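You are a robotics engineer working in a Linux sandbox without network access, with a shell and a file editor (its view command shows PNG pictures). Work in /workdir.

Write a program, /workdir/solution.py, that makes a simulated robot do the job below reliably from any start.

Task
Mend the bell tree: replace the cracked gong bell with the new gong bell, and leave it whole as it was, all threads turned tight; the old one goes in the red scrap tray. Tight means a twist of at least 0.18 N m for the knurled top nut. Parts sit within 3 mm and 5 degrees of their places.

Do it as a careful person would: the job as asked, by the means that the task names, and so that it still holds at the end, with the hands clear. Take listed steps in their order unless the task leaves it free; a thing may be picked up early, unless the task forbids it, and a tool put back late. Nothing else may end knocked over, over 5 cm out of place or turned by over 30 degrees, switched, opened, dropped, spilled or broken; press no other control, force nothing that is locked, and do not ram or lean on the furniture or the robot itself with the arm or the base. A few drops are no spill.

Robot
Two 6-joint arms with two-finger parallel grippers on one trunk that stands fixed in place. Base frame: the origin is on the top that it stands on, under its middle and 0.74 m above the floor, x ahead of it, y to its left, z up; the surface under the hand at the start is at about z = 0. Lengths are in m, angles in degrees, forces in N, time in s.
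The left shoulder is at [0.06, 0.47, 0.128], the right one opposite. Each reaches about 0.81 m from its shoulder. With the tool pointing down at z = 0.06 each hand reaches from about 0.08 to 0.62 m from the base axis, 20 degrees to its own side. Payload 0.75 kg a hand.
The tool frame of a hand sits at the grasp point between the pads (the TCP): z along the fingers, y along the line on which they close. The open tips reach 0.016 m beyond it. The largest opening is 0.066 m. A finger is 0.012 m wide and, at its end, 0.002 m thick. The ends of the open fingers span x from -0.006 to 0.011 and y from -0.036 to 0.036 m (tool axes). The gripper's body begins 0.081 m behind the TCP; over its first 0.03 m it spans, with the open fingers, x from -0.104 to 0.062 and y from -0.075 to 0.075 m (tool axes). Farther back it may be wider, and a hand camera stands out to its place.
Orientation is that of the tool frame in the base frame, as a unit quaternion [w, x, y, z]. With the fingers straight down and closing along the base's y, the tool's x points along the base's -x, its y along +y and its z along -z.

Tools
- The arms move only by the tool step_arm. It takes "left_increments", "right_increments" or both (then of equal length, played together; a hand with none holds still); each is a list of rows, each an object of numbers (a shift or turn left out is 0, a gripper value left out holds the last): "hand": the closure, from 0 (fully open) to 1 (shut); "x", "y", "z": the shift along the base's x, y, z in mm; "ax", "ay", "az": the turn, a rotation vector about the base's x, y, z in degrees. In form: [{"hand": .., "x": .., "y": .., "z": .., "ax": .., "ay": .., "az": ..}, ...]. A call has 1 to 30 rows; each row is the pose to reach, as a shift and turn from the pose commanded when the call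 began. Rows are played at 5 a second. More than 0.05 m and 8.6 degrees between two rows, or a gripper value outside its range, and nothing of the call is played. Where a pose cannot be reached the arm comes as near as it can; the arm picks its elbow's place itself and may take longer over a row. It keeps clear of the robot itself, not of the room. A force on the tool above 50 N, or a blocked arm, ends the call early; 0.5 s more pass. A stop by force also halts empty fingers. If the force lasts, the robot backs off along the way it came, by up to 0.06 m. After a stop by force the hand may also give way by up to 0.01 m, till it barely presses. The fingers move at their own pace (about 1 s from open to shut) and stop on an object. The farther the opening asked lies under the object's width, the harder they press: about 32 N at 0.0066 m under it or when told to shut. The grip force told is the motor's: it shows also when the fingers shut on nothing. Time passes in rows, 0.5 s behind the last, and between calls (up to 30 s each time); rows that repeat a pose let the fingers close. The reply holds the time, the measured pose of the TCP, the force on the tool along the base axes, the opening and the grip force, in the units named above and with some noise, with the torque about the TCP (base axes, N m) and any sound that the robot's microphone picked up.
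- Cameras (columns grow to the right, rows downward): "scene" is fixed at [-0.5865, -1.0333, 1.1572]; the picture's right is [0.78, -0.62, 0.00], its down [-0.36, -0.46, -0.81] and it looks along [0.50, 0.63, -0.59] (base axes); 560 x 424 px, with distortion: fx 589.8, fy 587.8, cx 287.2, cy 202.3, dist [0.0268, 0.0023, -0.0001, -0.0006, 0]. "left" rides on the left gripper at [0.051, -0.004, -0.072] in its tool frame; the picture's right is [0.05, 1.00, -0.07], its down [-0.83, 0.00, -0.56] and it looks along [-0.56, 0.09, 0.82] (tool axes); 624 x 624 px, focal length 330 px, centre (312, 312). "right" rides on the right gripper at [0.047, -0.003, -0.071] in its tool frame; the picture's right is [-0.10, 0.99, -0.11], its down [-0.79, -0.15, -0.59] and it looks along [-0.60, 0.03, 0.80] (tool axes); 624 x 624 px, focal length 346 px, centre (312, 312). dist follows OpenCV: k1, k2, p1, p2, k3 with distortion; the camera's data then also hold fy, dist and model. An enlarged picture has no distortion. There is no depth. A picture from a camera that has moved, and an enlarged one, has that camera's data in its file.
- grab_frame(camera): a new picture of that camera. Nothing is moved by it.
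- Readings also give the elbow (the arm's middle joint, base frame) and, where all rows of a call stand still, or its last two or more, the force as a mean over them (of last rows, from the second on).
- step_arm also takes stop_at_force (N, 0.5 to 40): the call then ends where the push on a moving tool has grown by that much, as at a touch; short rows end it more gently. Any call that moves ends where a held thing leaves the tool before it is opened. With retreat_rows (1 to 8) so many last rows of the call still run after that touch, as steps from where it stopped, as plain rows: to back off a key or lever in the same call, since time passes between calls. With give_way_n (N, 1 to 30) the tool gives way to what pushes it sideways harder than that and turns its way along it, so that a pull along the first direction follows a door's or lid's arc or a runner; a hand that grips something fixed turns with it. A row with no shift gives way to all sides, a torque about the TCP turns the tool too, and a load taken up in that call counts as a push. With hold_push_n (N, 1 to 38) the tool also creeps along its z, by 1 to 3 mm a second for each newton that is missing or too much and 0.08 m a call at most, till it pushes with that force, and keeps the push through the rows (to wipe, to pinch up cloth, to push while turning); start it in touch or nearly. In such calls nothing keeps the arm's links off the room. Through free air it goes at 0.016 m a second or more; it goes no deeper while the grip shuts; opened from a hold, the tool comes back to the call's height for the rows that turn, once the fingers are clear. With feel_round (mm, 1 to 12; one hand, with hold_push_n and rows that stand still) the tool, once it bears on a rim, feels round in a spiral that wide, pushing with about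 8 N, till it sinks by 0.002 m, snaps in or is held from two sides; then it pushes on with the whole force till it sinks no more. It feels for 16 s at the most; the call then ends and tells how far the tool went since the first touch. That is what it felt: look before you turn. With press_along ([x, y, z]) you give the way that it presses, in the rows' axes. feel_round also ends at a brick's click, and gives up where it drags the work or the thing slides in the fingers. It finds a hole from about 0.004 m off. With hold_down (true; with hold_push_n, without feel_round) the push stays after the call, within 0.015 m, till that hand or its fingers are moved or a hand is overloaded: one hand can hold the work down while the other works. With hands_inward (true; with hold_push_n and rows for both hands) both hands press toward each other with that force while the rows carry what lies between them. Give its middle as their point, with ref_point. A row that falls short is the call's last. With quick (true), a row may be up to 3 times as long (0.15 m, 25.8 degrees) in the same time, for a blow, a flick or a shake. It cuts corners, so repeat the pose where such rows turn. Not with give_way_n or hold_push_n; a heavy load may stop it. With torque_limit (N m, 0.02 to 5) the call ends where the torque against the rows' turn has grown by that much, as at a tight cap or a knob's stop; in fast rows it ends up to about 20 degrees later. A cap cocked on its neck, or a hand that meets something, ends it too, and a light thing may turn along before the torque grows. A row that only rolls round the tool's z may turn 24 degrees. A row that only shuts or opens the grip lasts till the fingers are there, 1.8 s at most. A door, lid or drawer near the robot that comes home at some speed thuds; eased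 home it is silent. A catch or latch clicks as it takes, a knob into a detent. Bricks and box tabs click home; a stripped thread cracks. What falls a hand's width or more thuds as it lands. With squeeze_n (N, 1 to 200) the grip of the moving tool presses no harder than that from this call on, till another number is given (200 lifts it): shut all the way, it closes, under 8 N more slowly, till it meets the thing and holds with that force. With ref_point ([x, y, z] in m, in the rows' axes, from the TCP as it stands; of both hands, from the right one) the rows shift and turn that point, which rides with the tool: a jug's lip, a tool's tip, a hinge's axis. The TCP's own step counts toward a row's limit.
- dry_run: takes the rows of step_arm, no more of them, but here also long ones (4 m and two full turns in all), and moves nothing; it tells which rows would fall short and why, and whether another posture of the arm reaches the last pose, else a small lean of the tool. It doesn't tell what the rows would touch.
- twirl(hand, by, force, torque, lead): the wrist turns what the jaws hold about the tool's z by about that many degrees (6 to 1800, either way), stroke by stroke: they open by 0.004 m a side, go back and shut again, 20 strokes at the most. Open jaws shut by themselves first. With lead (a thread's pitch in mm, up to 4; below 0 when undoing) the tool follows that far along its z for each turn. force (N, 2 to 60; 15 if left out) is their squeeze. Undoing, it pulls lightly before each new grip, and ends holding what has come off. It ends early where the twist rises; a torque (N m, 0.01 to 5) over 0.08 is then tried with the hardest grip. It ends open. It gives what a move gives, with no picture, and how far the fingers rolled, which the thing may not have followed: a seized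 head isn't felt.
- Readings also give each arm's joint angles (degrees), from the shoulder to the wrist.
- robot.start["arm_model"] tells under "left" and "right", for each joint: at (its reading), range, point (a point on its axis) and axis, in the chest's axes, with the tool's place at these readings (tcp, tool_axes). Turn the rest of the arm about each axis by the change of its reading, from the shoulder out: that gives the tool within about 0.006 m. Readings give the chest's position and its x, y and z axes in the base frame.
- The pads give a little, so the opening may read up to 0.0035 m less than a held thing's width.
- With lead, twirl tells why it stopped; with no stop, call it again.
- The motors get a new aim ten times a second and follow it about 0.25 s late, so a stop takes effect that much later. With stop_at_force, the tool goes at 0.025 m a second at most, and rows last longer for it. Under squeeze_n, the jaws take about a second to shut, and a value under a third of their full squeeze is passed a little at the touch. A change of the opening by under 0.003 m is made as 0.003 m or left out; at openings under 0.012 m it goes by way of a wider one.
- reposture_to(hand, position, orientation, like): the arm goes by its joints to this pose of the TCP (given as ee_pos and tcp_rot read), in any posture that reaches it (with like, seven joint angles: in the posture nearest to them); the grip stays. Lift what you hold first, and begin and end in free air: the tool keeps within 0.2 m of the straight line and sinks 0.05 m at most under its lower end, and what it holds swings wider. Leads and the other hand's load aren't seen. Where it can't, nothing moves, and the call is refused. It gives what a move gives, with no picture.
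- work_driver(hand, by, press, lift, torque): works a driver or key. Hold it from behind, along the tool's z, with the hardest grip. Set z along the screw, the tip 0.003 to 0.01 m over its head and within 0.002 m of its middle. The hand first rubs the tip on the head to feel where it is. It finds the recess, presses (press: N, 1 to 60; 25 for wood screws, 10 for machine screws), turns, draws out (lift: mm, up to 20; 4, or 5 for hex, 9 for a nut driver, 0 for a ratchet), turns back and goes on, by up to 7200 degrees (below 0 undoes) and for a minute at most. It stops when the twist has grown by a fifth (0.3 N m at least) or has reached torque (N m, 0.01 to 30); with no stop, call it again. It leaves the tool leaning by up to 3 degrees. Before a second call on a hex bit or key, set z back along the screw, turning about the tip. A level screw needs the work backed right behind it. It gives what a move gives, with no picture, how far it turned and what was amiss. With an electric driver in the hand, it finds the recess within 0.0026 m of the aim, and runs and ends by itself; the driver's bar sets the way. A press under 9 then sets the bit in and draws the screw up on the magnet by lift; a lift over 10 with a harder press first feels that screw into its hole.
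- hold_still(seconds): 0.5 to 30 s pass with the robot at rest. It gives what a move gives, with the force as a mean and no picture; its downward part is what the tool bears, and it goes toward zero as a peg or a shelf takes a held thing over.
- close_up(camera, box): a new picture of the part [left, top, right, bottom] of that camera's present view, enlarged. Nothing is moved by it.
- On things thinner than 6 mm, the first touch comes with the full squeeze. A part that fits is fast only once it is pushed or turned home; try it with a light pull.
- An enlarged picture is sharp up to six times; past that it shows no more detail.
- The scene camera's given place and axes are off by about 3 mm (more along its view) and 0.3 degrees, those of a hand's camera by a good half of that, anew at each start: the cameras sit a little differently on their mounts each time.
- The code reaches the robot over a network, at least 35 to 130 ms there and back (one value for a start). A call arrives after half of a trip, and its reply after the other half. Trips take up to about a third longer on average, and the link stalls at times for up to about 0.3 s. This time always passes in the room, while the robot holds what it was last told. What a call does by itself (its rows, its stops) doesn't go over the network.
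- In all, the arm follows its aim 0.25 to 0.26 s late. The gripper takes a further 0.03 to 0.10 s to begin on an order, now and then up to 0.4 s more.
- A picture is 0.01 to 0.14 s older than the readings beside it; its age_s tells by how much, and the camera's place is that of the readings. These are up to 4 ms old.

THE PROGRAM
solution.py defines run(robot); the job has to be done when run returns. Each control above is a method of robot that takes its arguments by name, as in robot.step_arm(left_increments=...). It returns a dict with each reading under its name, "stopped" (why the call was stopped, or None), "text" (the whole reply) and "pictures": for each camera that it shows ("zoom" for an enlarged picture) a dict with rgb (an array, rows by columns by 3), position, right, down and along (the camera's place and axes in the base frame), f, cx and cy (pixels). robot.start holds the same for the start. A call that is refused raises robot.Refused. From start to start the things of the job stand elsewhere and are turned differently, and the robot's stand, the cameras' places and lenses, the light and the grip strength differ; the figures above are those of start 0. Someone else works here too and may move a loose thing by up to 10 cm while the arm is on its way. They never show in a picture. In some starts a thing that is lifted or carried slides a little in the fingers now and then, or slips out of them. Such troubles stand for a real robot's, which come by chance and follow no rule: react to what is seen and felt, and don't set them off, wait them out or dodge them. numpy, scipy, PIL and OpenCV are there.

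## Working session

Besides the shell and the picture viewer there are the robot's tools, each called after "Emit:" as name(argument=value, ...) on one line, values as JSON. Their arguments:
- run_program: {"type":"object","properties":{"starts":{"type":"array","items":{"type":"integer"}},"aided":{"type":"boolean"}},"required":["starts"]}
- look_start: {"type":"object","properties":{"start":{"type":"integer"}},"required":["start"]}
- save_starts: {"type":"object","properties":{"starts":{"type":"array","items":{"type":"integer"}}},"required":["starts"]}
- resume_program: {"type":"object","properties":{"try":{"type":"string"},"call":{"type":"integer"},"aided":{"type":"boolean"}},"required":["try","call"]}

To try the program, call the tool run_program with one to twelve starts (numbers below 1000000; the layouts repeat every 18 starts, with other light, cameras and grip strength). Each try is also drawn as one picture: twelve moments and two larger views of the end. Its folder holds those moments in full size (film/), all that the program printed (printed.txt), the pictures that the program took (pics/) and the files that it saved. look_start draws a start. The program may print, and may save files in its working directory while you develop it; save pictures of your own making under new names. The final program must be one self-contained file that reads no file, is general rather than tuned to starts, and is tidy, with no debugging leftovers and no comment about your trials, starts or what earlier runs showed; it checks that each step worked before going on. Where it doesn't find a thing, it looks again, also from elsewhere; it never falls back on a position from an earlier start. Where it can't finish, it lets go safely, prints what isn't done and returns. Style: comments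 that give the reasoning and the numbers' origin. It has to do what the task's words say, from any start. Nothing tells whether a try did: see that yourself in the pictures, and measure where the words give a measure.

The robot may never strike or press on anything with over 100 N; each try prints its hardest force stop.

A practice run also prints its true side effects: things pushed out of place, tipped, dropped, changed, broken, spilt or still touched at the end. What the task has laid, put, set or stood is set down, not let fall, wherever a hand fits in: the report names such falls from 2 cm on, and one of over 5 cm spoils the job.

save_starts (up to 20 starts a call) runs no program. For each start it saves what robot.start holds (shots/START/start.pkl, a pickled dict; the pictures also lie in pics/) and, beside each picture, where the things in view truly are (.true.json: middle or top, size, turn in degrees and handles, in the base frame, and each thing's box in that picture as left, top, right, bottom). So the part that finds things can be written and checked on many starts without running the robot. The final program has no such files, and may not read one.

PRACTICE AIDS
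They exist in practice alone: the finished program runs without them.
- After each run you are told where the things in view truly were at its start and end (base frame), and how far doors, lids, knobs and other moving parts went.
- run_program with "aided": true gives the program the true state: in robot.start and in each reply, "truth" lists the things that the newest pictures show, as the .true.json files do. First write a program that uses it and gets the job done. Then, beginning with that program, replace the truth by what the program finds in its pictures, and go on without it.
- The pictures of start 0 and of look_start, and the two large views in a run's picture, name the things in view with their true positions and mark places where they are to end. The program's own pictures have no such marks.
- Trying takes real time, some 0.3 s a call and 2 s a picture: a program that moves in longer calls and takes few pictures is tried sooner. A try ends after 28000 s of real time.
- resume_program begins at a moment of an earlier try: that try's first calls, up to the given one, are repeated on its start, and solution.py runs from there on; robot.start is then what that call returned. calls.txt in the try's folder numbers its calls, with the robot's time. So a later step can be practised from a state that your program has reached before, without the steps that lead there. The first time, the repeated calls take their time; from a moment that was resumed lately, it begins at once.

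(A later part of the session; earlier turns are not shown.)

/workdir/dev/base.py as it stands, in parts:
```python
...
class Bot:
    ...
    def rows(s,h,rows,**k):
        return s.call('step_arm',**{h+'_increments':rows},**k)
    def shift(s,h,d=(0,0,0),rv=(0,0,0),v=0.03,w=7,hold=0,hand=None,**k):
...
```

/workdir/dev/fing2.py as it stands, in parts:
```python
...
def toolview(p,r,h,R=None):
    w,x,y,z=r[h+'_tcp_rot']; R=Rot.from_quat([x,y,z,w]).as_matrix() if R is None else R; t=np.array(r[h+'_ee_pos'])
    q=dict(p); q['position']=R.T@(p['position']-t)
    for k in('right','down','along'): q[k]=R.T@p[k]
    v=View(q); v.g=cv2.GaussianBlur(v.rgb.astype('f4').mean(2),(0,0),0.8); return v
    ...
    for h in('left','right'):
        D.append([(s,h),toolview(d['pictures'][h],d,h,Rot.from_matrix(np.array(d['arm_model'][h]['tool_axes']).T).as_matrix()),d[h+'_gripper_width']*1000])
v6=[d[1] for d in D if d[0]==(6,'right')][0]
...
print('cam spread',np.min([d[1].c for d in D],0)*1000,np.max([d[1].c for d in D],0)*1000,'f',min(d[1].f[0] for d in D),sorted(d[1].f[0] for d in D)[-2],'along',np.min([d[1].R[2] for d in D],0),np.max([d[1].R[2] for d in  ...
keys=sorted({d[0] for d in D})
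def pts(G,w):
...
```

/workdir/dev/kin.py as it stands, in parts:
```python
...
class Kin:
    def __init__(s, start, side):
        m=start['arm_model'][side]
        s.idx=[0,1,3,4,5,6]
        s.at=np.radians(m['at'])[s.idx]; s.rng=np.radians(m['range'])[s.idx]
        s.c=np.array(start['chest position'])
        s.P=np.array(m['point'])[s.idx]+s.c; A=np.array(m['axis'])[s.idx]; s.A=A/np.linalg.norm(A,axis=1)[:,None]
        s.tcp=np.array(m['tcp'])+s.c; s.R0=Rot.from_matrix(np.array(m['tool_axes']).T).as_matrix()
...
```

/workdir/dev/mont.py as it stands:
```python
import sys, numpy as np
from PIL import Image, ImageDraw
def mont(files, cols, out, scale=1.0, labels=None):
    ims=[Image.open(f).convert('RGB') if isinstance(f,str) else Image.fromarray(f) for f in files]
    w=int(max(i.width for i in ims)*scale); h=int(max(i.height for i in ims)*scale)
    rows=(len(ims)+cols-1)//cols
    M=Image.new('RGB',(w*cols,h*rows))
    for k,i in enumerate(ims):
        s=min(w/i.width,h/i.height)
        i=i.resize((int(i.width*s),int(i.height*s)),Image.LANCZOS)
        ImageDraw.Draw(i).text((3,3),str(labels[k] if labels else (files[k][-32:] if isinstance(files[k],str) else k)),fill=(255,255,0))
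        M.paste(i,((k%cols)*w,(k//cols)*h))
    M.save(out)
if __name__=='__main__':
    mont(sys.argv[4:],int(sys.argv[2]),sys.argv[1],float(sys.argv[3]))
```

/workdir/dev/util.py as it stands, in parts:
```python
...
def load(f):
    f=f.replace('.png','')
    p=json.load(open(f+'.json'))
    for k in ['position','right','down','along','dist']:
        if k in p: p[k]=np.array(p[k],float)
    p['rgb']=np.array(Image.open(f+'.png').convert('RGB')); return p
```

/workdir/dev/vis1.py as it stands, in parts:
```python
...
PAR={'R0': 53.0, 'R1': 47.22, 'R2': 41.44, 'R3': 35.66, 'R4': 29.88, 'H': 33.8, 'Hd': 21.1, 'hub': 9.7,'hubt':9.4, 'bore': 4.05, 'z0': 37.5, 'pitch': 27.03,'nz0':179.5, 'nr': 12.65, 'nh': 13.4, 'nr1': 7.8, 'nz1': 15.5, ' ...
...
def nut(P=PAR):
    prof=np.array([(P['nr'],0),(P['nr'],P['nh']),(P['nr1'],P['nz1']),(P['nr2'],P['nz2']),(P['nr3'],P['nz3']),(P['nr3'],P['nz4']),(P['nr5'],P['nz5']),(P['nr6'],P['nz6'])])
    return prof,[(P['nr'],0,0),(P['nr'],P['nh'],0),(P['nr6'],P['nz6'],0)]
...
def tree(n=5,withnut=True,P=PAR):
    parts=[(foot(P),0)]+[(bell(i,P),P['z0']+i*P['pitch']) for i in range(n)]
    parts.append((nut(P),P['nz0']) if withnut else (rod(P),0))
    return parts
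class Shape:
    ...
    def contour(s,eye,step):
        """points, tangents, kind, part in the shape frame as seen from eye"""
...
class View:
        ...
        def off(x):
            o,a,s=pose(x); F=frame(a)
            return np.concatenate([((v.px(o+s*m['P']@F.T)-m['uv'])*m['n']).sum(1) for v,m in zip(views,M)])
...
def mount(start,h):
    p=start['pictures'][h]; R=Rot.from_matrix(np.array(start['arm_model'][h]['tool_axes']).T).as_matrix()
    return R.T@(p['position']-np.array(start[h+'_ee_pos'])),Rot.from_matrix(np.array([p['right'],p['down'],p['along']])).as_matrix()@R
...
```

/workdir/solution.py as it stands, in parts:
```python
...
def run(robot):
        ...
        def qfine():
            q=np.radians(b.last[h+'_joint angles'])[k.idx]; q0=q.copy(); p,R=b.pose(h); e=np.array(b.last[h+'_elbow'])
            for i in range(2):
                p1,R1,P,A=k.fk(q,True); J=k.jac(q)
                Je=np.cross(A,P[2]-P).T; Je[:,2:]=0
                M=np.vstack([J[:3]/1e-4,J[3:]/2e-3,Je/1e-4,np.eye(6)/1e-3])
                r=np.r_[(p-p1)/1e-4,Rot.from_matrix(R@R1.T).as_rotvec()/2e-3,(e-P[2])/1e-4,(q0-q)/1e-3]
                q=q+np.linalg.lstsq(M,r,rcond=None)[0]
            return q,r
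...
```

View /tmp/p.png

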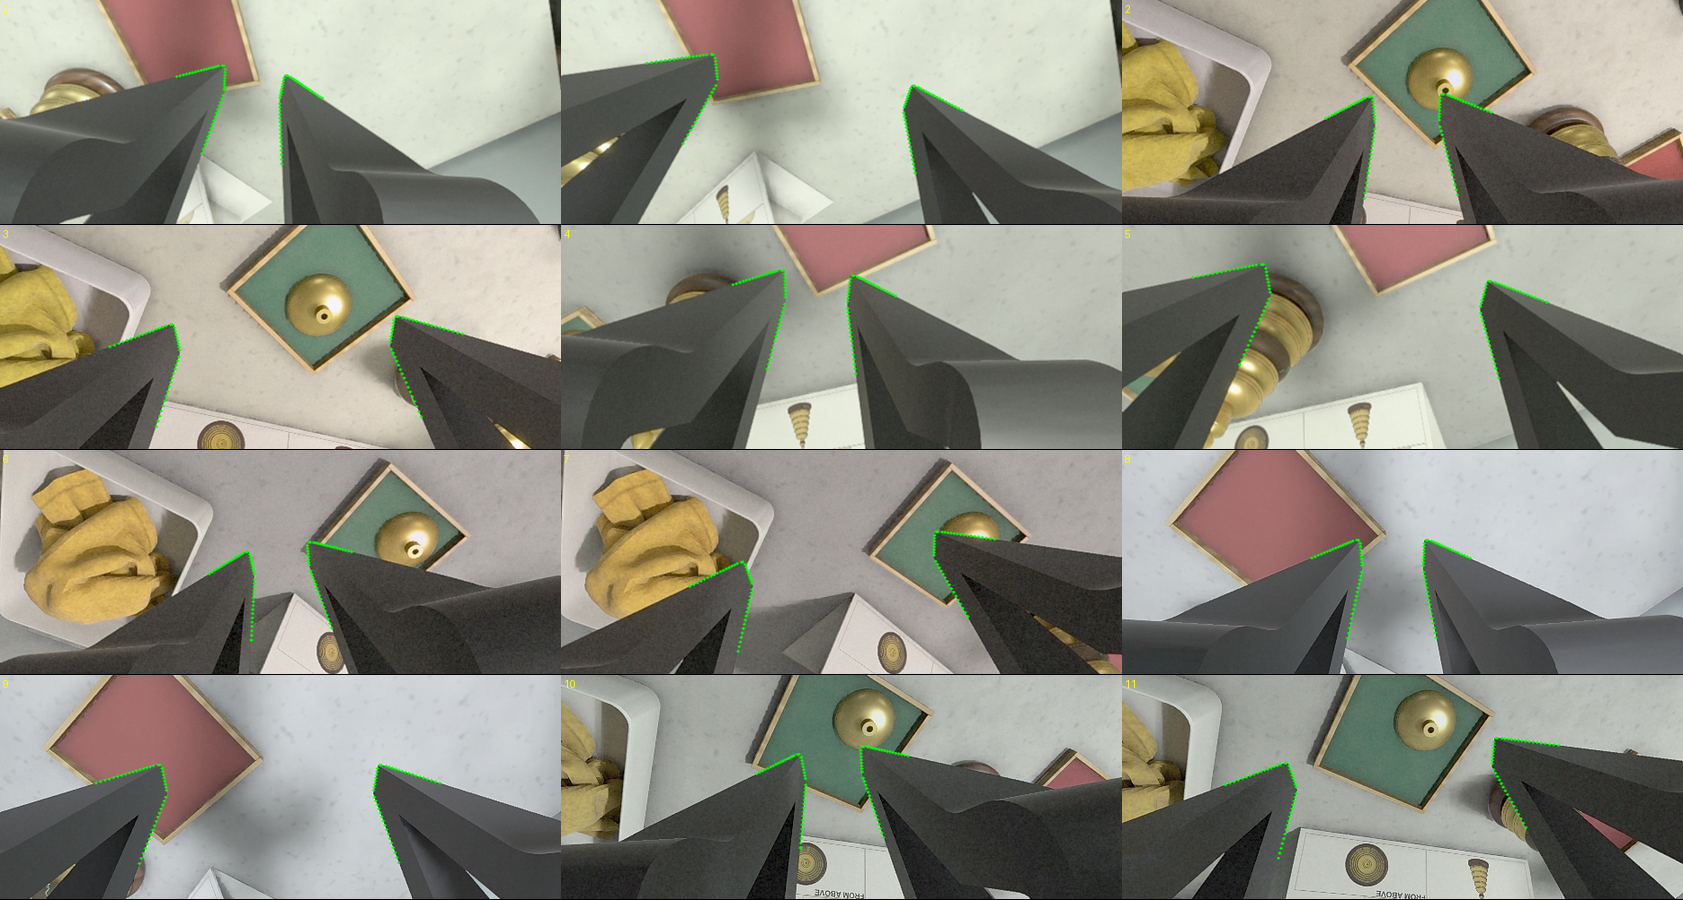

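```bash
cd /workdir/dev; sed -i 's/^keys=sorted/for d in D: d[2]=66. if d[2]>60 else 19.8 if d[2]>18.6 else d[2]\nD=[d for d in D if d[2]>18.6]\nkeys=sorted/' fing2.py; python3 fing2.py | tail -2
cat > core.py <<'E'
import cv2
import numpy as np
from scipy.interpolate import PchipInterpolator
from scipy.optimize import least_squares
from scipy.spatial.transform import Rotation

MM = 0.001
UP = np.array([0.0, 0.0, 1.0])
norm = np.linalg.norm


class Trouble(Exception):
    """A step did not work and cannot be put right."""


def unit(v):
    return v / norm(v, axis=-1, keepdims=True)


def turn(rotvec):
    return cv2.Rodrigues(np.asarray(rotvec, float))[0]


def turn_between(a, b):
    """Rotation vector (base axes) that takes orientation a to orientation b."""
    return Rotation.from_matrix(b @ a.T).as_rotvec()


def axes_about(axis):
    """Any orthonormal frame whose z is the given axis."""
    x = unit(np.cross([0, 1, 0] if abs(axis[1]) < 0.9 else [0, 0, 1], axis))
    return np.c_[x, np.cross(axis, x), axis]


from vis1 import PAR, bell, nut, foot, rod, Shape


class Body:
    """A turned shape at a place: the middle of its underside, its axis, its size."""

    def __init__(self, shape, origin, axis=UP, scale=1.0, match=0.0):
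        self.shape, self.origin, self.axis = shape, np.array(origin, float), np.array(axis, float)
        self.scale, self.match = scale, match

    def at(self, height):
        return self.origin + self.axis * self.scale * height


FINGER = np.array([[12.97, 10.5, -3.04], [9.03, 1.52, 16.96], [9.03, 0.0, 16.96], [-0.79, -0.11, 16.76], [-9.81, 2.39, -8.24]]) * MM
OPENING = 0.066


class View:
    """A picture with its camera's place."""

    def __init__(self, picture):
        self.c = np.array(picture['position'], float)
        self.R = Rotation.from_matrix([picture['right'], picture['down'], picture['along']]).as_matrix()
        self.f = np.array([picture['f'], picture.get('fy', picture['f'])])
        self.mid = np.array([picture['cx'], picture['cy']]) - 0.5
        self.rgb = np.ascontiguousarray(picture['rgb'], 'u1')
        if 'dist' in picture:
            K = np.array([[self.f[0], 0, self.mid[0]], [0, self.f[1], self.mid[1]], [0, 0, 1]])
            self.rgb = cv2.undistort(self.rgb, K, np.array(picture['dist'], float))
        self.lin = cv2.GaussianBlur(self.rgb.astype('f4'), (0, 0), 0.7)
        self.free = np.pad(np.ones(np.array(self.rgb.shape[:2]) - 8, 'u1'), 4)

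    def px(self, points):
        d = (points - self.c) @ self.R.T
        return self.mid + self.f * d[..., :2] / np.maximum(d[..., 2:], 1e-3)

    def ray(self, uv):
        d = (np.asarray(uv, float) - self.mid) / self.f
        return unit(np.concatenate([d, np.ones_like(d[..., :1])], -1) @ self.R)

    def on_level(self, uv, z):
        d = self.ray(uv)
        return self.c + d * (z - self.c[2]) / np.minimum(d[..., 2:], -1e-3)

    def sample(self, uv, image=None):
        uv = uv.astype('f4')
        return cv2.remap(self.lin if image is None else image, uv[..., 0], uv[..., 1], cv2.INTER_LINEAR,
                         borderMode=cv2.BORDER_REPLICATE)

    def shows(self, uv):
        u, v = np.clip(np.round(uv), 0, np.array(self.free.shape[::-1]) - 1).astype(int).T
        return self.free[v, u] > 0

    def blank(self, points):
        cv2.fillPoly(self.free, [np.round(self.px(points)).astype('i4')], 0)


def edges(view, body, reach, spacing=5):
    """Looks for the body's outline in a picture, up to `reach` pixels from where it is expected."""
    F = axes_about(body.axis)
    eye = F.T @ (view.c - body.origin) / body.scale
    step = max(0.4 * MM, spacing * norm(eye - UP * body.shape.top * 0.7) / view.f[0])
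    P, T, K, J = body.shape.contour(eye, step)
    W = body.origin + body.scale * P @ F.T
    seen = view.shows(view.px(W))
    if seen.sum() < 10:
        return None
    P, T, K, J, W = P[seen], T[seen], K[seen], J[seen], W[seen]
    uv = view.px(W)
    t = unit(view.px(W + 1e-4 * T @ F.T) - uv)
    n = np.c_[-t[:, 1], t[:, 0]]
    k = np.arange(-np.ceil(2 * reach) - 2, np.ceil(2 * reach) + 2.1, 0.5)
    line = uv[:, None] + k[:, None] * n[:, None]
    I = np.mean([view.sample(line + a * t[:, None]) for a in (-2, -1, 0, 1, 2)], axis=0)
    edge = norm(I[:, 6:-2] - I[:, 2:-6], axis=2)
    grey = I.sum(2)
    groove = np.maximum(0, np.minimum(grey[:, 8:], grey[:, :-8]) - grey[:, 4:-4])
    g = np.where(K[:, None] == 1, groove, edge) / (I.mean((1, 2))[:, None] + 20)
    k = k[5:-5]
    peak = (g[:, 1:-1] >= g[:, 2:]) & (g[:, 1:-1] > g[:, :-2])
    strength = peak * g[:, 1:-1] ** 2 / (g[:, 1:-1] ** 2 + 0.15 ** 2)
    best = (strength * (1 + g[:, 1:-1]) * np.exp(-0.5 * (k / reach) ** 2)).argmax(1)
    i = np.arange(len(best))
    g0, g1, g2 = g[i, best], g[i, best + 1], g[i, best + 2]
    d = k[best] + 0.25 * np.clip((g2 - g0) / (2 * g1 - g0 - g2 + 1e-9), -1, 1)
    return dict(P=P, W=W, uv=uv, n=n, d=d, w=strength[i, best], K=K, J=J)


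def fit(views, body, shift=0.02, lean=0.1, size=1e-6, reaches=(12, 9, 6, 4, 3, 2, 1.5, 1.2), pivot=0.0):
    """Moves a body until its outline lies on the edges in the pictures."""
    prior = np.r_[np.broadcast_to(shift, 3), lean, lean, size]
    F = axes_about(body.axis)
    x = np.zeros(6)

    def placed(x):
        axis, scale = unit(body.axis + F[:, :2] @ x[3:5]), body.scale * (1 + x[5])
        return Body(body.shape, body.at(pivot) + x[:3] - axis * scale * pivot, axis, scale)

    for reach in reaches:
        now = placed(x)
        found = [(v, e) for v in views for e in [edges(v, now, reach)] if e]
        if not found:
            return now
        A = []
        for view, e in found:
            arm = e['W'] - now.at(pivot)
            motions = [*np.eye(3), np.cross(F[:, 1], arm), np.cross(-F[:, 0], arm), arm]
            A.append(np.array([((view.px(e['W'] + 1e-5 * m) - e['uv']) * e['n']).sum(1) / 1e-5 for m in motions]).T)
        A = np.vstack(A)
        d, strength = (np.concatenate([e[key] for _, e in found]) for key in 'dw')
        dx = np.zeros(6)
        for width in np.geomspace(reach, max(0.5, reach / 4), 5):
            w = strength / (1 + ((d - A @ dx) / width) ** 2) ** 2 / 4
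            dx = np.linalg.solve((A.T * w) @ A + np.diag(prior ** -2.0), (A.T * w) @ d - x / prior ** 2)
        x = x + dx
    result = placed(x)
    result.match = float(np.mean(strength * np.exp(-0.5 * ((d - A @ dx) / (reaches[-1] / 1.5)) ** 2)))
    return result


def slide(view, body, span=50):
    """Slides the body's outline over the picture, up to `span` pixels each way, to where it lies best."""
    e = edges(view, body, 1, 6)
    if not e:
        return body
    image = cv2.GaussianBlur(np.log(view.lin + 20), (0, 0), 1.0)
    gx, gy = cv2.Sobel(image, cv2.CV_32F, 1, 0) / 4, cv2.Sobel(image, cv2.CV_32F, 0, 1) / 4
    total = (gx ** 2 + gy ** 2).sum(2)
    bins = np.round(np.arctan2(e['n'][:, 1], e['n'][:, 0]) / (np.pi / 8)).astype(int) % 8
    score = np.zeros((2 * span + 1,) * 2, 'f4')
    for b in range(8):
        agree = ((gx * np.cos(b * np.pi / 8) + gy * np.sin(b * np.pi / 8)) ** 2).sum(2) / (total + 0.1 ** 2)
        agree = cv2.GaussianBlur(cv2.dilate((agree ** 3 * view.free).astype('f4'), np.ones((3, 3))), (0, 0), 1.5)
        agree = np.pad(agree, span, constant_values=0.05)
        for u, v in np.round(e['uv'][(bins == b) & (e['K'] != 1)]).astype(int):
            score += agree[v:v + 2 * span + 1, u:u + 2 * span + 1]
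    v, u = np.unravel_index(score.argmax(), score.shape)
    centre = e['uv'].mean(0)
    Q = turn(np.cross(view.ray(centre), view.ray(centre + [u - span, v - span])))
    return Body(body.shape, view.c + Q @ (body.origin - view.c), Q @ body.axis, body.scale)


JOINTS = [0, 1, 3, 4, 5, 6]
FRICTION = np.radians([0.1, 0.6, 0.25, 0.1, 0.1, 0.05])


class Arm:
    def __init__(self, robot, side, start):
        self.robot, self.side = robot, side
        model = start['arm_model'][side]
        chest = np.array(start['chest position'])
        self.rest = np.radians(model['at'])[JOINTS]
        self.limits = np.radians(model['range'])[JOINTS]
        self.points = np.array(model['point'])[JOINTS] + chest
        self.axes = unit(np.array(model['axis'])[JOINTS])
        self.tcp = np.array(model['tcp']) + chest
        self.tool = Rotation.from_matrix(np.array(model['tool_axes']).T).as_matrix()
        self.shoulder = self.points[1]
        self.offsets = np.zeros(6)
        self.lead = np.zeros(6)
        self.take(start)
        view = View(start['pictures'][side])
        self.mount, self.camera_axes = self.tool.T @ (view.c - self.tcp), view.R @ self.tool
        self.eye = self.mount.copy()
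        self.find_fingers(view)

    def find_fingers(self, view):
        points, along = [], []
        for a, b, count in zip(FINGER, FINGER[1:], (16, 2, 8, 16)):
            points += [a + (b - a) * (i + 1) / (count + 1) + [0, OPENING / 2, 0] for i in range(count)]
            along += [unit(b - a)] * count
        points, along = np.r_[points, np.array(points) * [1, -1, 1]], np.r_[along, np.array(along) * [-1, 1, -1]]
        view.R = self.camera_axes
        for reach in (16, 12, 8, 5, 3, 2):
            view.c = self.eye
            uv = view.px(points)
            t = unit(view.px(points + 1e-4 * along) - uv)
            n = np.c_[-t[:, 1], t[:, 0]]
            k = np.arange(-2 * reach, 2 * reach + 0.1, 0.5)
            grey = view.sample(uv[:, None] + k[:, None] * n[:, None]).mean(2)
            rise, k = grey[:, 2:] - grey[:, :-2], k[1:-1]
            best = (rise / (grey[:, :-2] + 10) * np.exp(-0.5 * (k / reach) ** 2)).argmax(1)
            near = np.maximum(rise, 0) ** 2 * (np.abs(k - k[best, None]) < 2.6) + 1e-9
            d, top = (near * k).sum(1) / near.sum(1), near.max(1)
            A = np.array([((view.px(points - 1e-5 * e) - uv) * n).sum(1) / 1e-5 for e in np.eye(3)]).T
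            dx = np.zeros(3)
            for width in (reach, reach / 2, reach / 3):
                w = top / (top + 25) / (1 + ((d - A @ dx) / width) ** 2) ** 2
                dx = np.linalg.solve((A.T * w) @ A + np.eye(3) / (2 * MM) ** 2,
                                     (A.T * w) @ d - (self.eye - self.mount) / (2 * MM) ** 2)
            self.eye = self.eye + dx

    def chain(self, q):
        R, t, points, axes = np.eye(3), np.zeros(3), [], []
        for point, axis, angle in zip(self.points, self.axes, q - self.rest):
            points.append(R @ point + t)
            axes.append(R @ axis)
            R = R @ turn(axis * angle)
            t = points[-1] - R @ point
        return R @ self.tcp + t, R @ self.tool, np.array(points), np.array(axes)

    def solve(self, p, R, q):
        """Joint readings at which the tool truly has this pose, and by how much they miss it."""
        for _ in range(60):
            p1, R1, points, axes = self.chain(q + self.offsets)
            error = np.r_[p - p1, 0.2 * turn_between(R1, R)]
            if norm(error) < 1e-5:
                break
            J = np.r_[np.cross(axes, p1 - points).T, 0.2 * axes.T]
            dq = np.linalg.solve(J.T @ J + 1e-5 * np.eye(6), J.T @ error)
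            q = np.clip(q + dq * min(1, 0.3 / np.abs(dq).max()), *self.limits.T)
        return q, norm(error)

    def take(self, reply):
        self.reply = reply
        q = coarse = np.radians(self.read('joint angles'))[JOINTS]
        R = Rotation.from_quat(np.roll(self.read('tcp_rot'), -1)).as_matrix()
        for _ in range(2):
            p1, R1, points, axes = self.chain(q)
            elbow = np.cross(axes, points[2] - points).T * [1, 1, 0, 0, 0, 0]
            A = np.r_[np.cross(axes, p1 - points).T / 1e-4, axes.T / 2e-3, elbow / 2e-4, np.eye(6) / 1e-3]
            b = np.r_[(self.read('ee_pos') - p1) / 1e-4, turn_between(R1, R) / 2e-3,
                      (self.read('elbow') - points[2]) / 2e-4, (coarse - q) / 1e-3]
            q = q + np.linalg.lstsq(A, b, rcond=None)[0]
        self.q = q

    def read(self, name):
        return np.array(self.reply[f'{self.side}_{name}'])

    def pose(self, q=None):
        return self.chain((self.q if q is None else q) + self.offsets)[:2]

    def call(self, name, **arguments):
        before = self.q
        self.take(getattr(self.robot, name)(**arguments))
        moved = np.abs(self.q - before) > np.radians(0.15)
        self.lead = np.where(moved, np.sign(self.q - before) * FRICTION, np.clip(self.lead, -FRICTION, FRICTION))
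        return self.reply

    def rows(self, rows, **options):
        return self.call('step_arm', **{f'{self.side}_increments': rows}, **options)

    def play(self, path, opening=None, **options):
        for first in range(0, len(path), 30):
            p0, R0 = self.chain(self.q + self.lead)[:2]
            rows, last, lead = [], self.q, self.lead
            for q in path[first:first + 30]:
                lead = np.clip(lead + 8 * (q - last), -FRICTION, FRICTION)
                p, R = self.chain(q + lead)[:2]
                rows.append(dict(zip(('x', 'y', 'z', 'ax', 'ay', 'az'),
                                     np.r_[(p - p0) / MM, np.degrees(turn_between(R0, R))].tolist())))
                last = q
            if opening is not None:
                rows[0]['hand'] = float(1 - opening / OPENING)
            self.rows(rows, **options)
            if self.reply['stopped']:
                return False
        return True

    def facing(self, p, tilt=0.0, roll=0.0):
        """Tool orientation at p: fingers down, leaning away from the shoulder by tilt, camera toward the shoulder."""
        azimuth = np.arctan2(*(p - self.shoulder)[1::-1])
        return turn(UP * azimuth) @ turn([0, -np.radians(tilt), 0]) @ np.diag([-1.0, 1, -1]) @ turn(UP * np.radians(roll))

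    def line(self, p, R, step=0.025, q=None):
        q = self.q if q is None else q
        p0, R0 = self.pose(q)
        rotvec = turn_between(R0, R)
        count = int(np.ceil(max(norm(p - p0) / step, norm(rotvec) / np.radians(6), 1)))
        path = []
        for t in np.arange(1, count + 1) / count:
            q, miss = self.solve(p0 + t * (p - p0), turn(t * rotvec) @ R0, q)
            path.append(q)
        return path

    def move(self, p, R=None, step=0.025, wait=1, **options):
        path = self.line(np.array(p), self.pose()[1] if R is None else R, step)
        return self.play(path + path[-1:] * wait, **options)

    def settle(self, p, R, across=0.7 * MM, height=1.0 * MM, tries=8, point=np.zeros(3)):
        for i in range(tries + 1):
            p1, R1 = self.pose()
            error = p1 + R1 @ point - p - R @ point
            slack = 1 + i / tries
            if i == tries or norm(error[:2]) < across * slack and abs(error[2]) < height * slack:
                return i, error
            self.move(p, R, wait=0)

    def grip(self, opening, **options):
        self.rows([{'hand': float(1 - opening / OPENING)}] * 2, **options)
        return float(self.read('gripper_width'))

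    def look(self, box=None):
        if box is None:
            view = View(self.robot.grab_frame(camera=self.side)['pictures'][self.side])
        else:
            view = View(self.robot.close_up(camera=self.side, box=box)['pictures']['zoom'])
        R = view.R.T @ self.camera_axes
        view.q = self.solve(view.c - R @ self.mount, R, self.q - self.offsets)[0] + self.offsets
        view.c, view.R = self.eye, self.camera_axes
        E, C, A, B, D = FINGER + [0, self.read('gripper_width') / 2, 0]
        knuckle = C + 1.6 * (E - C)
        outline = np.array([knuckle + [0, 0.1, 0], knuckle, C, A, B, B + 2.6 * (D - B), B + 2.6 * (D - B) + [-0.03, 0.1, 0]])
        outline += np.array([[1, 0, 0], [1, 0, 0], [1, 0, 1], [1, -1, 1], [-1, -1, 1], [-1, -1, 0], [0, 0, 0]]) * 0.7 * MM
        for mirror in (1, -1):
            view.blank(outline * [1, mirror, 1])
        return self.place(view)

    def place(self, view):
        p, R = self.pose(view.q)
        view.c, view.R = p + R @ self.eye, self.camera_axes @ R.T
        return view
E
cat > dbg.py <<'E'
import numpy as np, cv2, pickle, core, os
np.set_printoptions(precision=2,suppress=True,linewidth=220)
class Spy:
    """wraps robot: logs every call to log.txt"""
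    def __init__(s,robot):
        s.r=robot; s.start=robot.start; s.Refused=robot.Refused; s.n=0; s.f=open('log.txt','w'); s.truth={}; s.note(robot.start)
    def note(s,o): s.truth.update({t['name']:t for t in o.get('truth',[]) if 'centre' in t})
    def log(s,*a): print(*a,file=s.f,flush=True)
    def __getattr__(s,name):
        def call(**k):
            o=getattr(s.r,name)(**k); s.n+=1; s.note(o)
            hs=[h for h in('left','right') if h+'_increments' in k or k.get('hand')==h]
            for h in hs:
                rows=k.get(h+'_increments'); kk={a:b for a,b in k.items() if 'incr' not in a and a!='hand'}
                s.log(f'#{s.n}',name[:5],h[0],(len(rows),[round(rows[-1].get(a,0),1) for a in 'xyz']) if rows else '',kk or '','t',o['clock'],'p',np.array(o[h+'_ee_pos'])*1000,'F',o.get(h+'_mean force',o[h+'_ft_force']),'T',o[h+'_wrist_torque'],'w %.1f'%(o[h+'_gripper_width']*1000),o[h+'_grip_force'],'r',o[h+'_joint angles'][-1],o['stopped'] or '')
                extra=[l for l in o['text'].split('\n') if l.strip() and not l.startswith(('left_','right_','clock','chest','left joints','right joints'))]
                if extra: s.log('      >',' | '.join(extra))
            return o
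        return call
def draw(v,bodies,name=None,up=1):
    im=cv2.resize((255*(v.rgb/255.)**0.7).astype('u1'),None,fx=up,fy=up,interpolation=cv2.INTER_CUBIC)
    cs,_=cv2.findContours(v.free,cv2.RETR_LIST,cv2.CHAIN_APPROX_SIMPLE); cv2.drawContours(im,[c*up for c in cs],-1,(0,120,255),1)
    for b in bodies if isinstance(bodies,list) else [bodies]:
        m=core.edges(v,b,1.2)
        if not m: continue
        for uv,d,w in zip(m['uv'],m['d'],m['w']):
            cv2.circle(im,tuple(np.round(((uv+0.5)*up-0.5)*16).astype(int)),12,(0,255,0) if w>0.3 and abs(d)<1.2 else (255,0,255),-1,cv2.LINE_AA,4)
        cv2.putText(im,'%.2f'%b.match,(8,40),0,0.7,(255,255,0),2)
    if name: cv2.imwrite(name,im[...,::-1])
    return im
E
cat > e7.py <<'E'
import sys; sys.path.insert(0,'/workdir/dev')
from core import *
from dbg import *
from vis1 import tree
def calibrate(arm,seen,origin,scale):
    def res(x):
        r=[]
        for q,o,a in seen:
            p,R=arm.chain(q+x[:6])[:2]
            r+= [*((p+R@(arm.eye+x[9]*(o+0.12*a))-x[6:9]-x[9]*0.12*UP)/0.0004),*((R@a)[:2]/0.003)]
        return np.r_[r,x[:6]/np.radians([1.5,.5,.5,3,3,2]),(x[9]-1)/.04]
    f=least_squares(res,np.r_[arm.offsets,origin,scale],loss='soft_l1',x_scale=0.01); x=f.x
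    arm.offsets=x[:6]; return x[6:9],x[9],f.fun[:-7].reshape(-1,5)
def survey(R,arm,origin):
    S=Shape(tree()); scale=1.; seen=[]
    for back,side,z,tilt,roll in [(0.10,0,.29,0,0),(0.05,0.03,.28,0,45),(0.05,-0.03,.28,0,-45),(0.03,0,.27,12,0),(0.15,0,.25,25,0),(0.17,0.05,.16,20,0),(0.17,-0.05,.16,35,0),(0.1,0,.25,10,0)]:
        u=unit((origin-arm.shoulder)*[1,1,0]); p=origin-back*u+side*np.cross(UP,u)+z*UP
        arm.move(p,arm.facing(p,tilt,roll),wait=2); v=arm.look()
        b=fit([v],slide(v,Body(S,origin,UP,scale))); draw(v,b,f'cal{arm.side}{R.n}.jpg')
        p,Q=arm.pose(v.q); seen.append((v.q,Q.T@(b.origin-v.c)/scale,Q.T@b.axis))
        origin,scale,r=calibrate(arm,seen,origin,scale)
        R.log('cal',round(b.match,2),origin*1000,round(scale,4),np.degrees(arm.offsets))
    R.log(r)
    return origin,scale
def run(robot):
    R=Spy(robot); arms={h:Arm(R,h,robot.start) for h in('left','right')}
    f=R.truth['bell tree foot']; origin=np.r_[f['centre'][:2],f['foot_top_z'][0]]
    L,A=arms['left'],arms['right']
    p=np.array([.25,-.3,.3]); A.move(p,A.facing(p))
    oL,sL=survey(R,L,origin)
    u=unit((oL-L.shoulder)*[1,1,0]); p=oL-0.2*u+0.2*UP; L.move(p,L.facing(p,45))
    o,s=survey(R,A,origin)
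    pickle.dump((dict(robot.start),{h:a.offsets for h,a in arms.items()},o,s,oL,sL),open('/workdir/dev/state.pkl','wb'))
    def side(name,h=0.19,r=40):
        P=oL+h*UP; p,Q=L.pose(); d=L.camera_axes@(Q.T@(P-p)-L.eye); uv=312+robot.start['pictures']['left']['f']*d[:2]/d[2]
        v=L.look([int(uv[0]-r),int(uv[1]-r),int(uv[0]+r),int(uv[1]+r)]); cv2.imwrite(name,v.rgb[::-1,::-1,::-1])
    g=o+UP*(s*0.1795+0.0168-0.001); Q=A.facing(g)
    A.move(g+0.05*UP,Q,opening=0.04); R.log(A.settle(g+0.05*UP,Q))
    v=A.look(); b=fit([v],Body(Shape(tree()),o,UP,s)); draw(v,b,'pre.jpg'); R.log('pre',(b.at(.186)-o-s*.186*UP)*1000,b.axis*57)
    A.move(g,Q,step=0.01); R.log(A.settle(g,Q))
    v=A.look(); b=fit([v],Body(Shape(tree()),o,UP,s)); draw(v,b,'at.jpg'); R.log('at',(b.at(.186)-o-s*.186*UP)*1000,b.axis*57)
    side('s0.jpg')
    for i in range(6):
        A.call('twirl',hand='right',by=-360,force=20,lead=-1.25)
        v=A.look(); b=fit([v],Body(Shape(tree(5,False)),o,UP,s)); n=fit([v],Body(Shape([(nut(),0)]),A.pose()[0]-0.016*UP,UP,s),lean=0.01); draw(v,[b,n],f't{i}.jpg')
        R.log('tree',(b.origin-o)*1000,b.axis*57,'nut',(n.origin-o)*1000/s,'tcp',(A.pose()[0]-g)*1000,R.truth['knurled top nut'],R.truth['bell tree foot']['yaw'])
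        side(f's{i+1}.jpg')
E
cp e7.py ../solution.py
```

```text
2 [ 9.14 -0.1  16.71 -0.62 -0.24 16.46  1.52 -9.07  2.53  3.98  8.87] 0.11202089353132222
[-0.01 -0.24 -0.    0.02 -0.   -0.03] [1.41 1.06 1.76 0.05 0.02 0.11] [2.89 2.35 4.16 0.12 0.08 0.28] [-2.21  0.28  0.49 -0.02 -0.05  0.06]
```

Emit:
run_program(starts=[6], aided=true)

```text
start 6: the program ran to its end; ended at 302 s after 59 calls; force stops 0; side effects: tree nut was turned back after it was tightened; picture: runs/010_start6/film.png
truly, at the start (base frame, m): bell tree foot middle [0.256, -0.055, 0.092], turned -81.0 degrees; largest gong bell middle [0.256, -0.055, 0.052], turned -81.0 degrees; large gong bell middle [0.256, -0.055, 0.079], turned -81.0 degrees; new gong bell middle [0.306, -0.264, 0.02], turned -81.0 degrees; small gong bell middle [0.256, -0.055, 0.133], turned -81.0 degrees; smallest gong bell middle [0.256, -0.055, 0.16], turned -81.0 degrees; knurled top nut middle [0.256, -0.055, 0.196], turned -81.0 degrees; cracked gong bell middle [0.256, -0.055, 0.106], turned -81.0 degrees; red scrap tray top [0.257, 0.164, 0.003], turned -94.0 degrees; red scrap tray middle [0.257, 0.164, 0.005], turned -94.0 degrees; spares tray middle [0.287, -0.298, 0.005], turned -79.0 degrees; leaflet middle [0.547, -0.165, 0.13], turned -96.0 degrees
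truly, at the end (base frame, m): bell tree foot middle [0.256, -0.055, 0.092], turned -80.0 degrees; largest gong bell middle [0.256, -0.055, 0.052], turned -80.0 degrees; large gong bell middle [0.256, -0.055, 0.079], turned -80.0 degrees; new gong bell middle [0.306, -0.264, 0.02], turned -81.0 degrees; small gong bell middle [0.256, -0.055, 0.133], turned -80.0 degrees; smallest gong bell middle [0.256, -0.055, 0.16], turned -80.0 degrees; knurled top nut middle [0.256, -0.055, 0.199], turned 51.0 degrees; cracked gong bell middle [0.256, -0.055, 0.106], turned -80.0 degrees; red scrap tray top [0.257, 0.164, 0.003], turned -94.0 degrees; red scrap tray middle [0.257, 0.164, 0.005], turned -94.0 degrees; spares tray middle [0.287, -0.298, 0.005], turned -79.0 degrees; leaflet middle [0.547, -0.165, 0.13], turned -96.0 degrees
```

```bash
cd /workdir/runs/010_start6; cat log.txt | grep -v '^#.* step_ ' | cut -c1-420; python3 ../../dev/mont.py /tmp/m.png 4 0.6 s0.jpg s1.jpg s3.jpg s6.jpg pre.jpg at.jpg t0.jpg t5.jpg
```

```text
cal 0.45 [252.56 -63.41  -8.88] 1.0 [-0.   -0.05 -0.05  4.06 -2.21 -0.04]
cal 0.5 [258.76 -65.93 -14.01] 1.0087 [ 0.    0.33 -0.18  3.95 -2.78  2.42]
      > left hand out of reach, approached as far as the arm can: row 7 (row 7: the arm is stretched; short by 0.006 m and 3.0 degrees)
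cal 0.49 [257.38 -64.33 -14.29] 1.009 [-0.06 -0.01  0.37  3.99 -2.85  1.81]
cal 0.52 [252.78 -64.1  -11.7 ] 1.0065 [ 0.12 -0.37  0.65  4.02 -2.77  0.39]
cal 0.54 [254.47 -67.7  -18.17] 1.0097 [ 0.08 -0.05  1.22  4.   -3.73  0.21]
cal 0.53 [252.59 -62.52  -6.96] 0.997 [ 0.11 -0.39  0.38  3.92 -2.51 -0.02]
cal 0.57 [253.83 -62.83  -7.29] 0.9944 [ 0.09 -0.09  0.11  3.82 -2.55  0.03]
cal 0.51 [253.07 -63.31  -7.04] 0.9955 [ 0.15 -0.15  0.08  3.84 -2.48  0.  ]
[[-0.66 -1.27  1.06 -1.59  0.85]
 [ 6.28  2.96  1.33 -1.04 -1.22]
 [-0.53  4.01 -0.92 -2.1   0.2 ]
 [-1.52 -2.19 -0.36 -1.06 -0.9 ]
 [ 0.12 -2.33 -1.04  0.06 -1.15]
 [ 0.58  0.64  1.92 -0.48  0.43]
 [ 1.58  1.02 -0.68 -0.39 -0.26]
 [-0.75 -0.67 -0.11 -0.87 -0.72]]
cal 0.47 [262.61 -52.64  -3.91] 1.0 [ 0.   -0.05 -0.05 -0.16 -2.39  0.  ]
cal 0.43 [261.84 -54.69  -0.38] 0.9925 [ 0.   -0.22 -0.03 -0.25 -2.25 -0.18]
cal 0.44 [262.78 -54.58  -3.06] 0.9994 [-0.   -0.18 -0.02 -0.25 -2.23  0.09]
cal 0.51 [263.8  -54.89  -2.77] 0.9975 [-0.02 -0.14  0.01 -0.24 -2.29  0.81]
cal 0.5 [264.35 -54.39  -3.  ] 0.9926 [-0.05 -0.02  0.23 -0.22 -2.65  0.92]
cal 0.53 [264.01 -54.91  -1.17] 0.9917 [-0.05 -0.03 -0.05 -0.2  -2.33  0.92]
cal 0.58 [264.12 -55.13  -2.2 ] 0.9932 [-0.03 -0.11  0.14 -0.24 -2.44  0.91]
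cal 0.51 [263.95 -55.07  -1.92] 0.9929 [-0.02 -0.11  0.1  -0.23 -2.41  0.91]
[[-0.67 -0.28 -0.05 -0.05  0.56]
 [-3.17 -0.62 -0.51  0.61  0.24]
 [ 0.79  0.4   0.87 -0.79 -0.27]
 [ 0.14  0.16  0.43 -0.33 -0.13]
 [ 0.62  1.2  -0.67 -0.25  0.88]
 [-0.08 -0.31  0.34 -1.32 -0.24]
 [ 2.55 -0.41  0.18 -0.45 -0.09]
 [-0.81  0.17 -0.56 -0.34  0.59]]
(1, array([ 0., -0.,  0.]))
pre [-0.3   0.08 -0.03] [-0.07 -0.08 57.  ]
(1, array([ 0.,  0., -0.]))
at [-0.27 -0.05 -0.41] [-0.06 -0.07 57.  ]
#42 twirl r  {'by': -360, 'force': 20, 'lead': -1.25} t 89.0 p [259.  -61.6 190.4] F [-1.1, -3.1, -0.4] T [0.34, 0.11, 0.0] w 24.1 18.3 r -175.4 the arm has no room for the strokes
      > fingers rolled: -153.0 | strokes: 5 | stopped: the arm has no room for the strokes
tree [-1.04  2.07 -0.3 ] [ 0.17 -0.32 57.  ] nut [ -0.88   0.41 178.9 ] tcp [-0.58  0.12 -1.52] {'name': 'knurled top nut', 'centre': [0.256, -0.055, 0.196], 'size': [0.025, 0.025, 0.038], 'yaw': 68.0, 'tilt': 0, 'foot_top_z': [0.177, 0.216]} -81.0
#45 twirl r  {'by': -360, 'force': 20, 'lead': -1.25} t 112.4 p [259.  -61.4 190.2] F [1.6, 3.9, 0.1] T [0.06, 0.18, 0.0] w 24.1 17.5 r -175.4 the arm has no room for the strokes
      > fingers rolled: -3.0 | strokes: 3 | stopped: the arm has no room for the strokes
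tree [-0.79  2.09 -0.34] [ 0.19 -0.35 57.  ] nut [ -0.56   0.34 178.92] tcp [-0.63  0.4  -1.69] {'name': 'knurled top nut', 'centre': [0.256, -0.055, 0.196], 'size': [0.025, 0.025, 0.038], 'yaw': 66.0, 'tilt': 0, 'foot_top_z': [0.177, 0.216]} -81.0
#48 twirl r  {'by': -360, 'force': 20, 'lead': -1.25} t 135.6 p [258.5 -62.  190.3] F [-0.5, -2.9, 0.2] T [0.24, 0.08, 0.01] w 23.7 18.9 r -175.5 the arm has no room for the strokes
      > fingers rolled: -3.0 | strokes: 3 | stopped: the arm has no room for the strokes
tree [-0.92  2.25 -0.37] [ 0.15 -0.37 57.  ] nut [ -0.73   0.47 179.02] tcp [-1.18 -0.23 -1.59] {'name': 'knurled top nut', 'centre': [0.256, -0.055, 0.196], 'size': [0.025, 0.025, 0.038], 'yaw': 64.0, 'tilt': 0, 'foot_top_z': [0.177, 0.216]} -81.0
#51 twirl r  {'by': -360, 'force': 20, 'lead': -1.25} t 208.8 p [257.4 -61.  189.1] F [-1.33, -2.91, -1.36] T [0.21, -0.13, -0.01] w 57.0 0.0 r -113.4 
      > fingers rolled: -360.0 | strokes: 6
tree [ 0.24  2.17 -0.44] [ 0.01 -0.4  57.  ] nut [ -0.21   0.97 180.15] tcp [-2.25  0.79 -2.9 ] {'name': 'knurled top nut', 'centre': [0.256, -0.055, 0.198], 'size': [0.025, 0.025, 0.038], 'yaw': 61.0, 'tilt': 0, 'foot_top_z': [0.178, 0.217]} -80.0
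#54 twirl r  {'by': -360, 'force': 20, 'lead': -1.25} t 235.2 p [258.4 -62.  189.1] F [0.3, -1.9, -0.8] T [0.18, 0.12, -0.03] w 24.1 19.6 r -175.5 the arm has no room for the strokes
      > fingers rolled: -43.0 | strokes: 4 | stopped: the arm has no room for the strokes
tree [-0.79  2.46 -0.54] [ 0.15 -0.38 57.  ] nut [ -0.58   0.61 180.23] tcp [-1.26 -0.21 -2.89] {'name': 'knurled top nut', 'centre': [0.256, -0.055, 0.198], 'size': [0.025, 0.025, 0.038], 'yaw': 103.0, 'tilt': 0, 'foot_top_z': [0.178, 0.217]} -80.0
#57 twirl r  {'by': -360, 'force': 20, 'lead': -1.25} t 301.9 p [259.3 -60.8 192.7] F [-2.3, -4.81, -2.56] T [0.19, -0.18, 0.02] w 65.9 0.2 r -153.3 
      > fingers rolled: -317.0 | strokes: 5
tree [-0.9   2.2  -0.05] [ 0.16 -0.36 57.  ] nut [ -0.82   0.72 181.62] tcp [-0.35  1.05  0.71] {'name': 'knurled top nut', 'centre': [0.256, -0.055, 0.199], 'size': [0.025, 0.025, 0.038], 'yaw': 51.0, 'tilt': 0, 'foot_top_z': [0.179, 0.218]} -80.0
```

View /tmp/m.png

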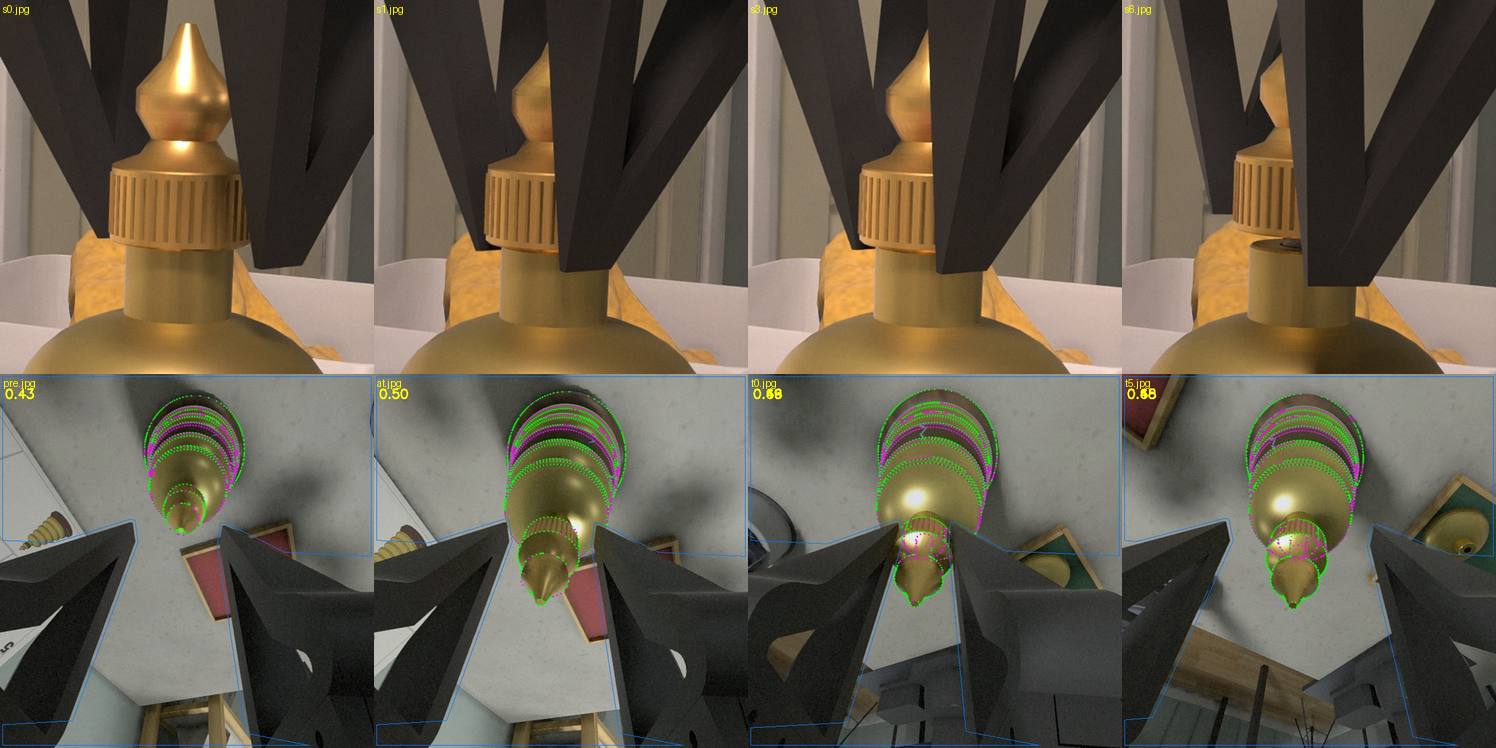

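```bash
cd /workdir/dev; sed -n '38,44p' ../runs/010_start6/calls.txt | cut -c1-150; grep '^#.* step_ ' ../runs/010_start6/log.txt | tail -5
python3 - <<'E'
s=open('core.py').read()
s=s.replace("[[12.97, 10.5, -3.04], [9.03, 1.52, 16.96], [9.03, 0.0, 16.96], [-0.79, -0.11, 16.76], [-9.81, 2.39, -8.24]]","[[13.12, 10.29, -3.29], [9.14, 1.42, 16.71], [9.14, -0.1, 16.71], [-0.62, -0.24, 16.46], [-9.69, 2.29, -8.54]]")
s=s.replace("range(0, len(path), 30)","range(0, len(path), 22)").replace("first + 30","first + 22")
open('core.py','w').write(s)
E
cat > exp.py <<'E'
from core import *
from dbg import *
from vis1 import tree
class X:
    def __init__(x,robot,state='state.pkl'):
        x.R=R=Spy(robot); st,off,x.o,x.s,x.oL,x.sL=pickle.load(open('/workdir/dev/'+state,'rb')); x.st=st
        x.L,x.A=[Arm(R,h,st) for h in('left','right')]
        r=robot.start if 'clock' in robot.start else R.hold_still(seconds=0.5)
        for a in(x.L,x.A): a.offsets=off[a.side]; a.take(r)
    def side(x,name,h=0.19,r=40):
        L=x.L; P=x.oL+h*UP; p,Q=L.pose(); d=L.camera_axes@(Q.T@(P-p)-L.eye); uv=312+x.st['pictures']['left']['f']*d[:2]/d[2]
        v=L.look([int(uv[0]-r),int(uv[1]-r),int(uv[0]+r),int(uv[1]+r)]); cv2.imwrite(name,v.rgb[::-1,::-1,::-1]); return v
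    def tr(x,*names):
        return [(n,t['centre'],t['yaw'],t['tilt']) for n in names for k,t in x.R.truth.items() if k.startswith(n)]
    def stroke(x,g,by,rise,step=7.5,**k):
        A=x.A; q=A.q; p0,R0=A.pose(); R0=turn(np.cross(R0[:,2],-UP))@R0; n=int(np.ceil(abs(by)/step)); path=[]
        for t in np.arange(1,n+1)/n:
            q=A.solve(g+t*rise*UP,R0@turn(UP*np.radians(by)*t),q)[0]; path.append(q)
        return A.play(path,**k)
E
cat > e8.py <<'E'
import sys; sys.path.insert(0,'/workdir/dev')
from exp import *
def run(robot):
    x=X(robot); A,R,o,s=x.A,x.R,x.o,x.s
    z=0.1785
    for i in range(7):
        g=o+UP*(s*z+0.0166)
        A.grip(0.036); x.stroke(g,150-np.degrees(A.q[5]),0); R0=A.pose()[1]; R.log(A.settle(g,turn(np.cross(R0[:,2],-UP))@R0))
        A.grip(0)
        if i==0:
            for j in range(6): x.stroke(g,-3,0,step=1)
        x.stroke(g,-150-np.degrees(A.q[5]),0.0012)
        v=A.look(); b=fit([v],Body(Shape(tree(5,False)),o,UP,s)); n=fit([v],Body(Shape([(nut(),0)]),A.pose()[0]-0.016*UP,UP,s),lean=0.01); draw(v,[b,n],f't{i}.jpg')
        z=(n.origin-b.origin)[2]/s
        R.log('tree',(b.at(.18)-o)*1000,b.axis*57,'nut',(n.origin-o)*1000/s,z,'tcp',(A.pose()[0]-g)*1000,x.tr('knurl','bell tree'))
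        x.side(f's{i}.jpg',r=30)
E
cp e8.py ../solution.py
```

```text
38 53.3 s step_arm
39 54.2 s step_arm
40 54.3 s grab_frame
41 54.6 s close_up
42 89.0 s twirl
43 89.1 s grab_frame
44 89.5 s close_up
#33 step_ r (7, [-12.0, 86.1, 87.0])  t 48.0 p [ 217.5 -150.1  240.2] F [-2.44, -4.92, -3.49] T [0.14, -0.12, -0.03] w 65.9 0.2 r -1.1 
#35 step_ r (5, [42.4, 87.9, 0.6])  t 50.1 p [257.9 -60.  239.5] F [-4.9, -11.2, -6.0] T [0.25, -0.02, 0.02] w 40.0 0.0 r -0.8 
#36 step_ r (1, [3.5, -3.2, 4.5])  t 50.9 p [259.7 -62.1 242.8] F [-3.8, -8.5, -5.8] T [0.24, -0.06, 0.05] w 40.0 0.0 r -0.9 
#38 step_ r (7, [-3.0, -1.2, -43.9])  t 53.3 p [260.  -62.6 193.1] F [6.1, 11.2, 3.1] T [-0.29, 0.05, 0.01] w 40.0 0.1 r -0.9 
#39 step_ r (1, [-2.3, 2.4, -4.9])  t 54.2 p [259.7 -61.4 191.5] F [4.1, 9.0, 3.0] T [-0.28, 0.0, -0.04] w 40.0 0.0 r -1.1 
```

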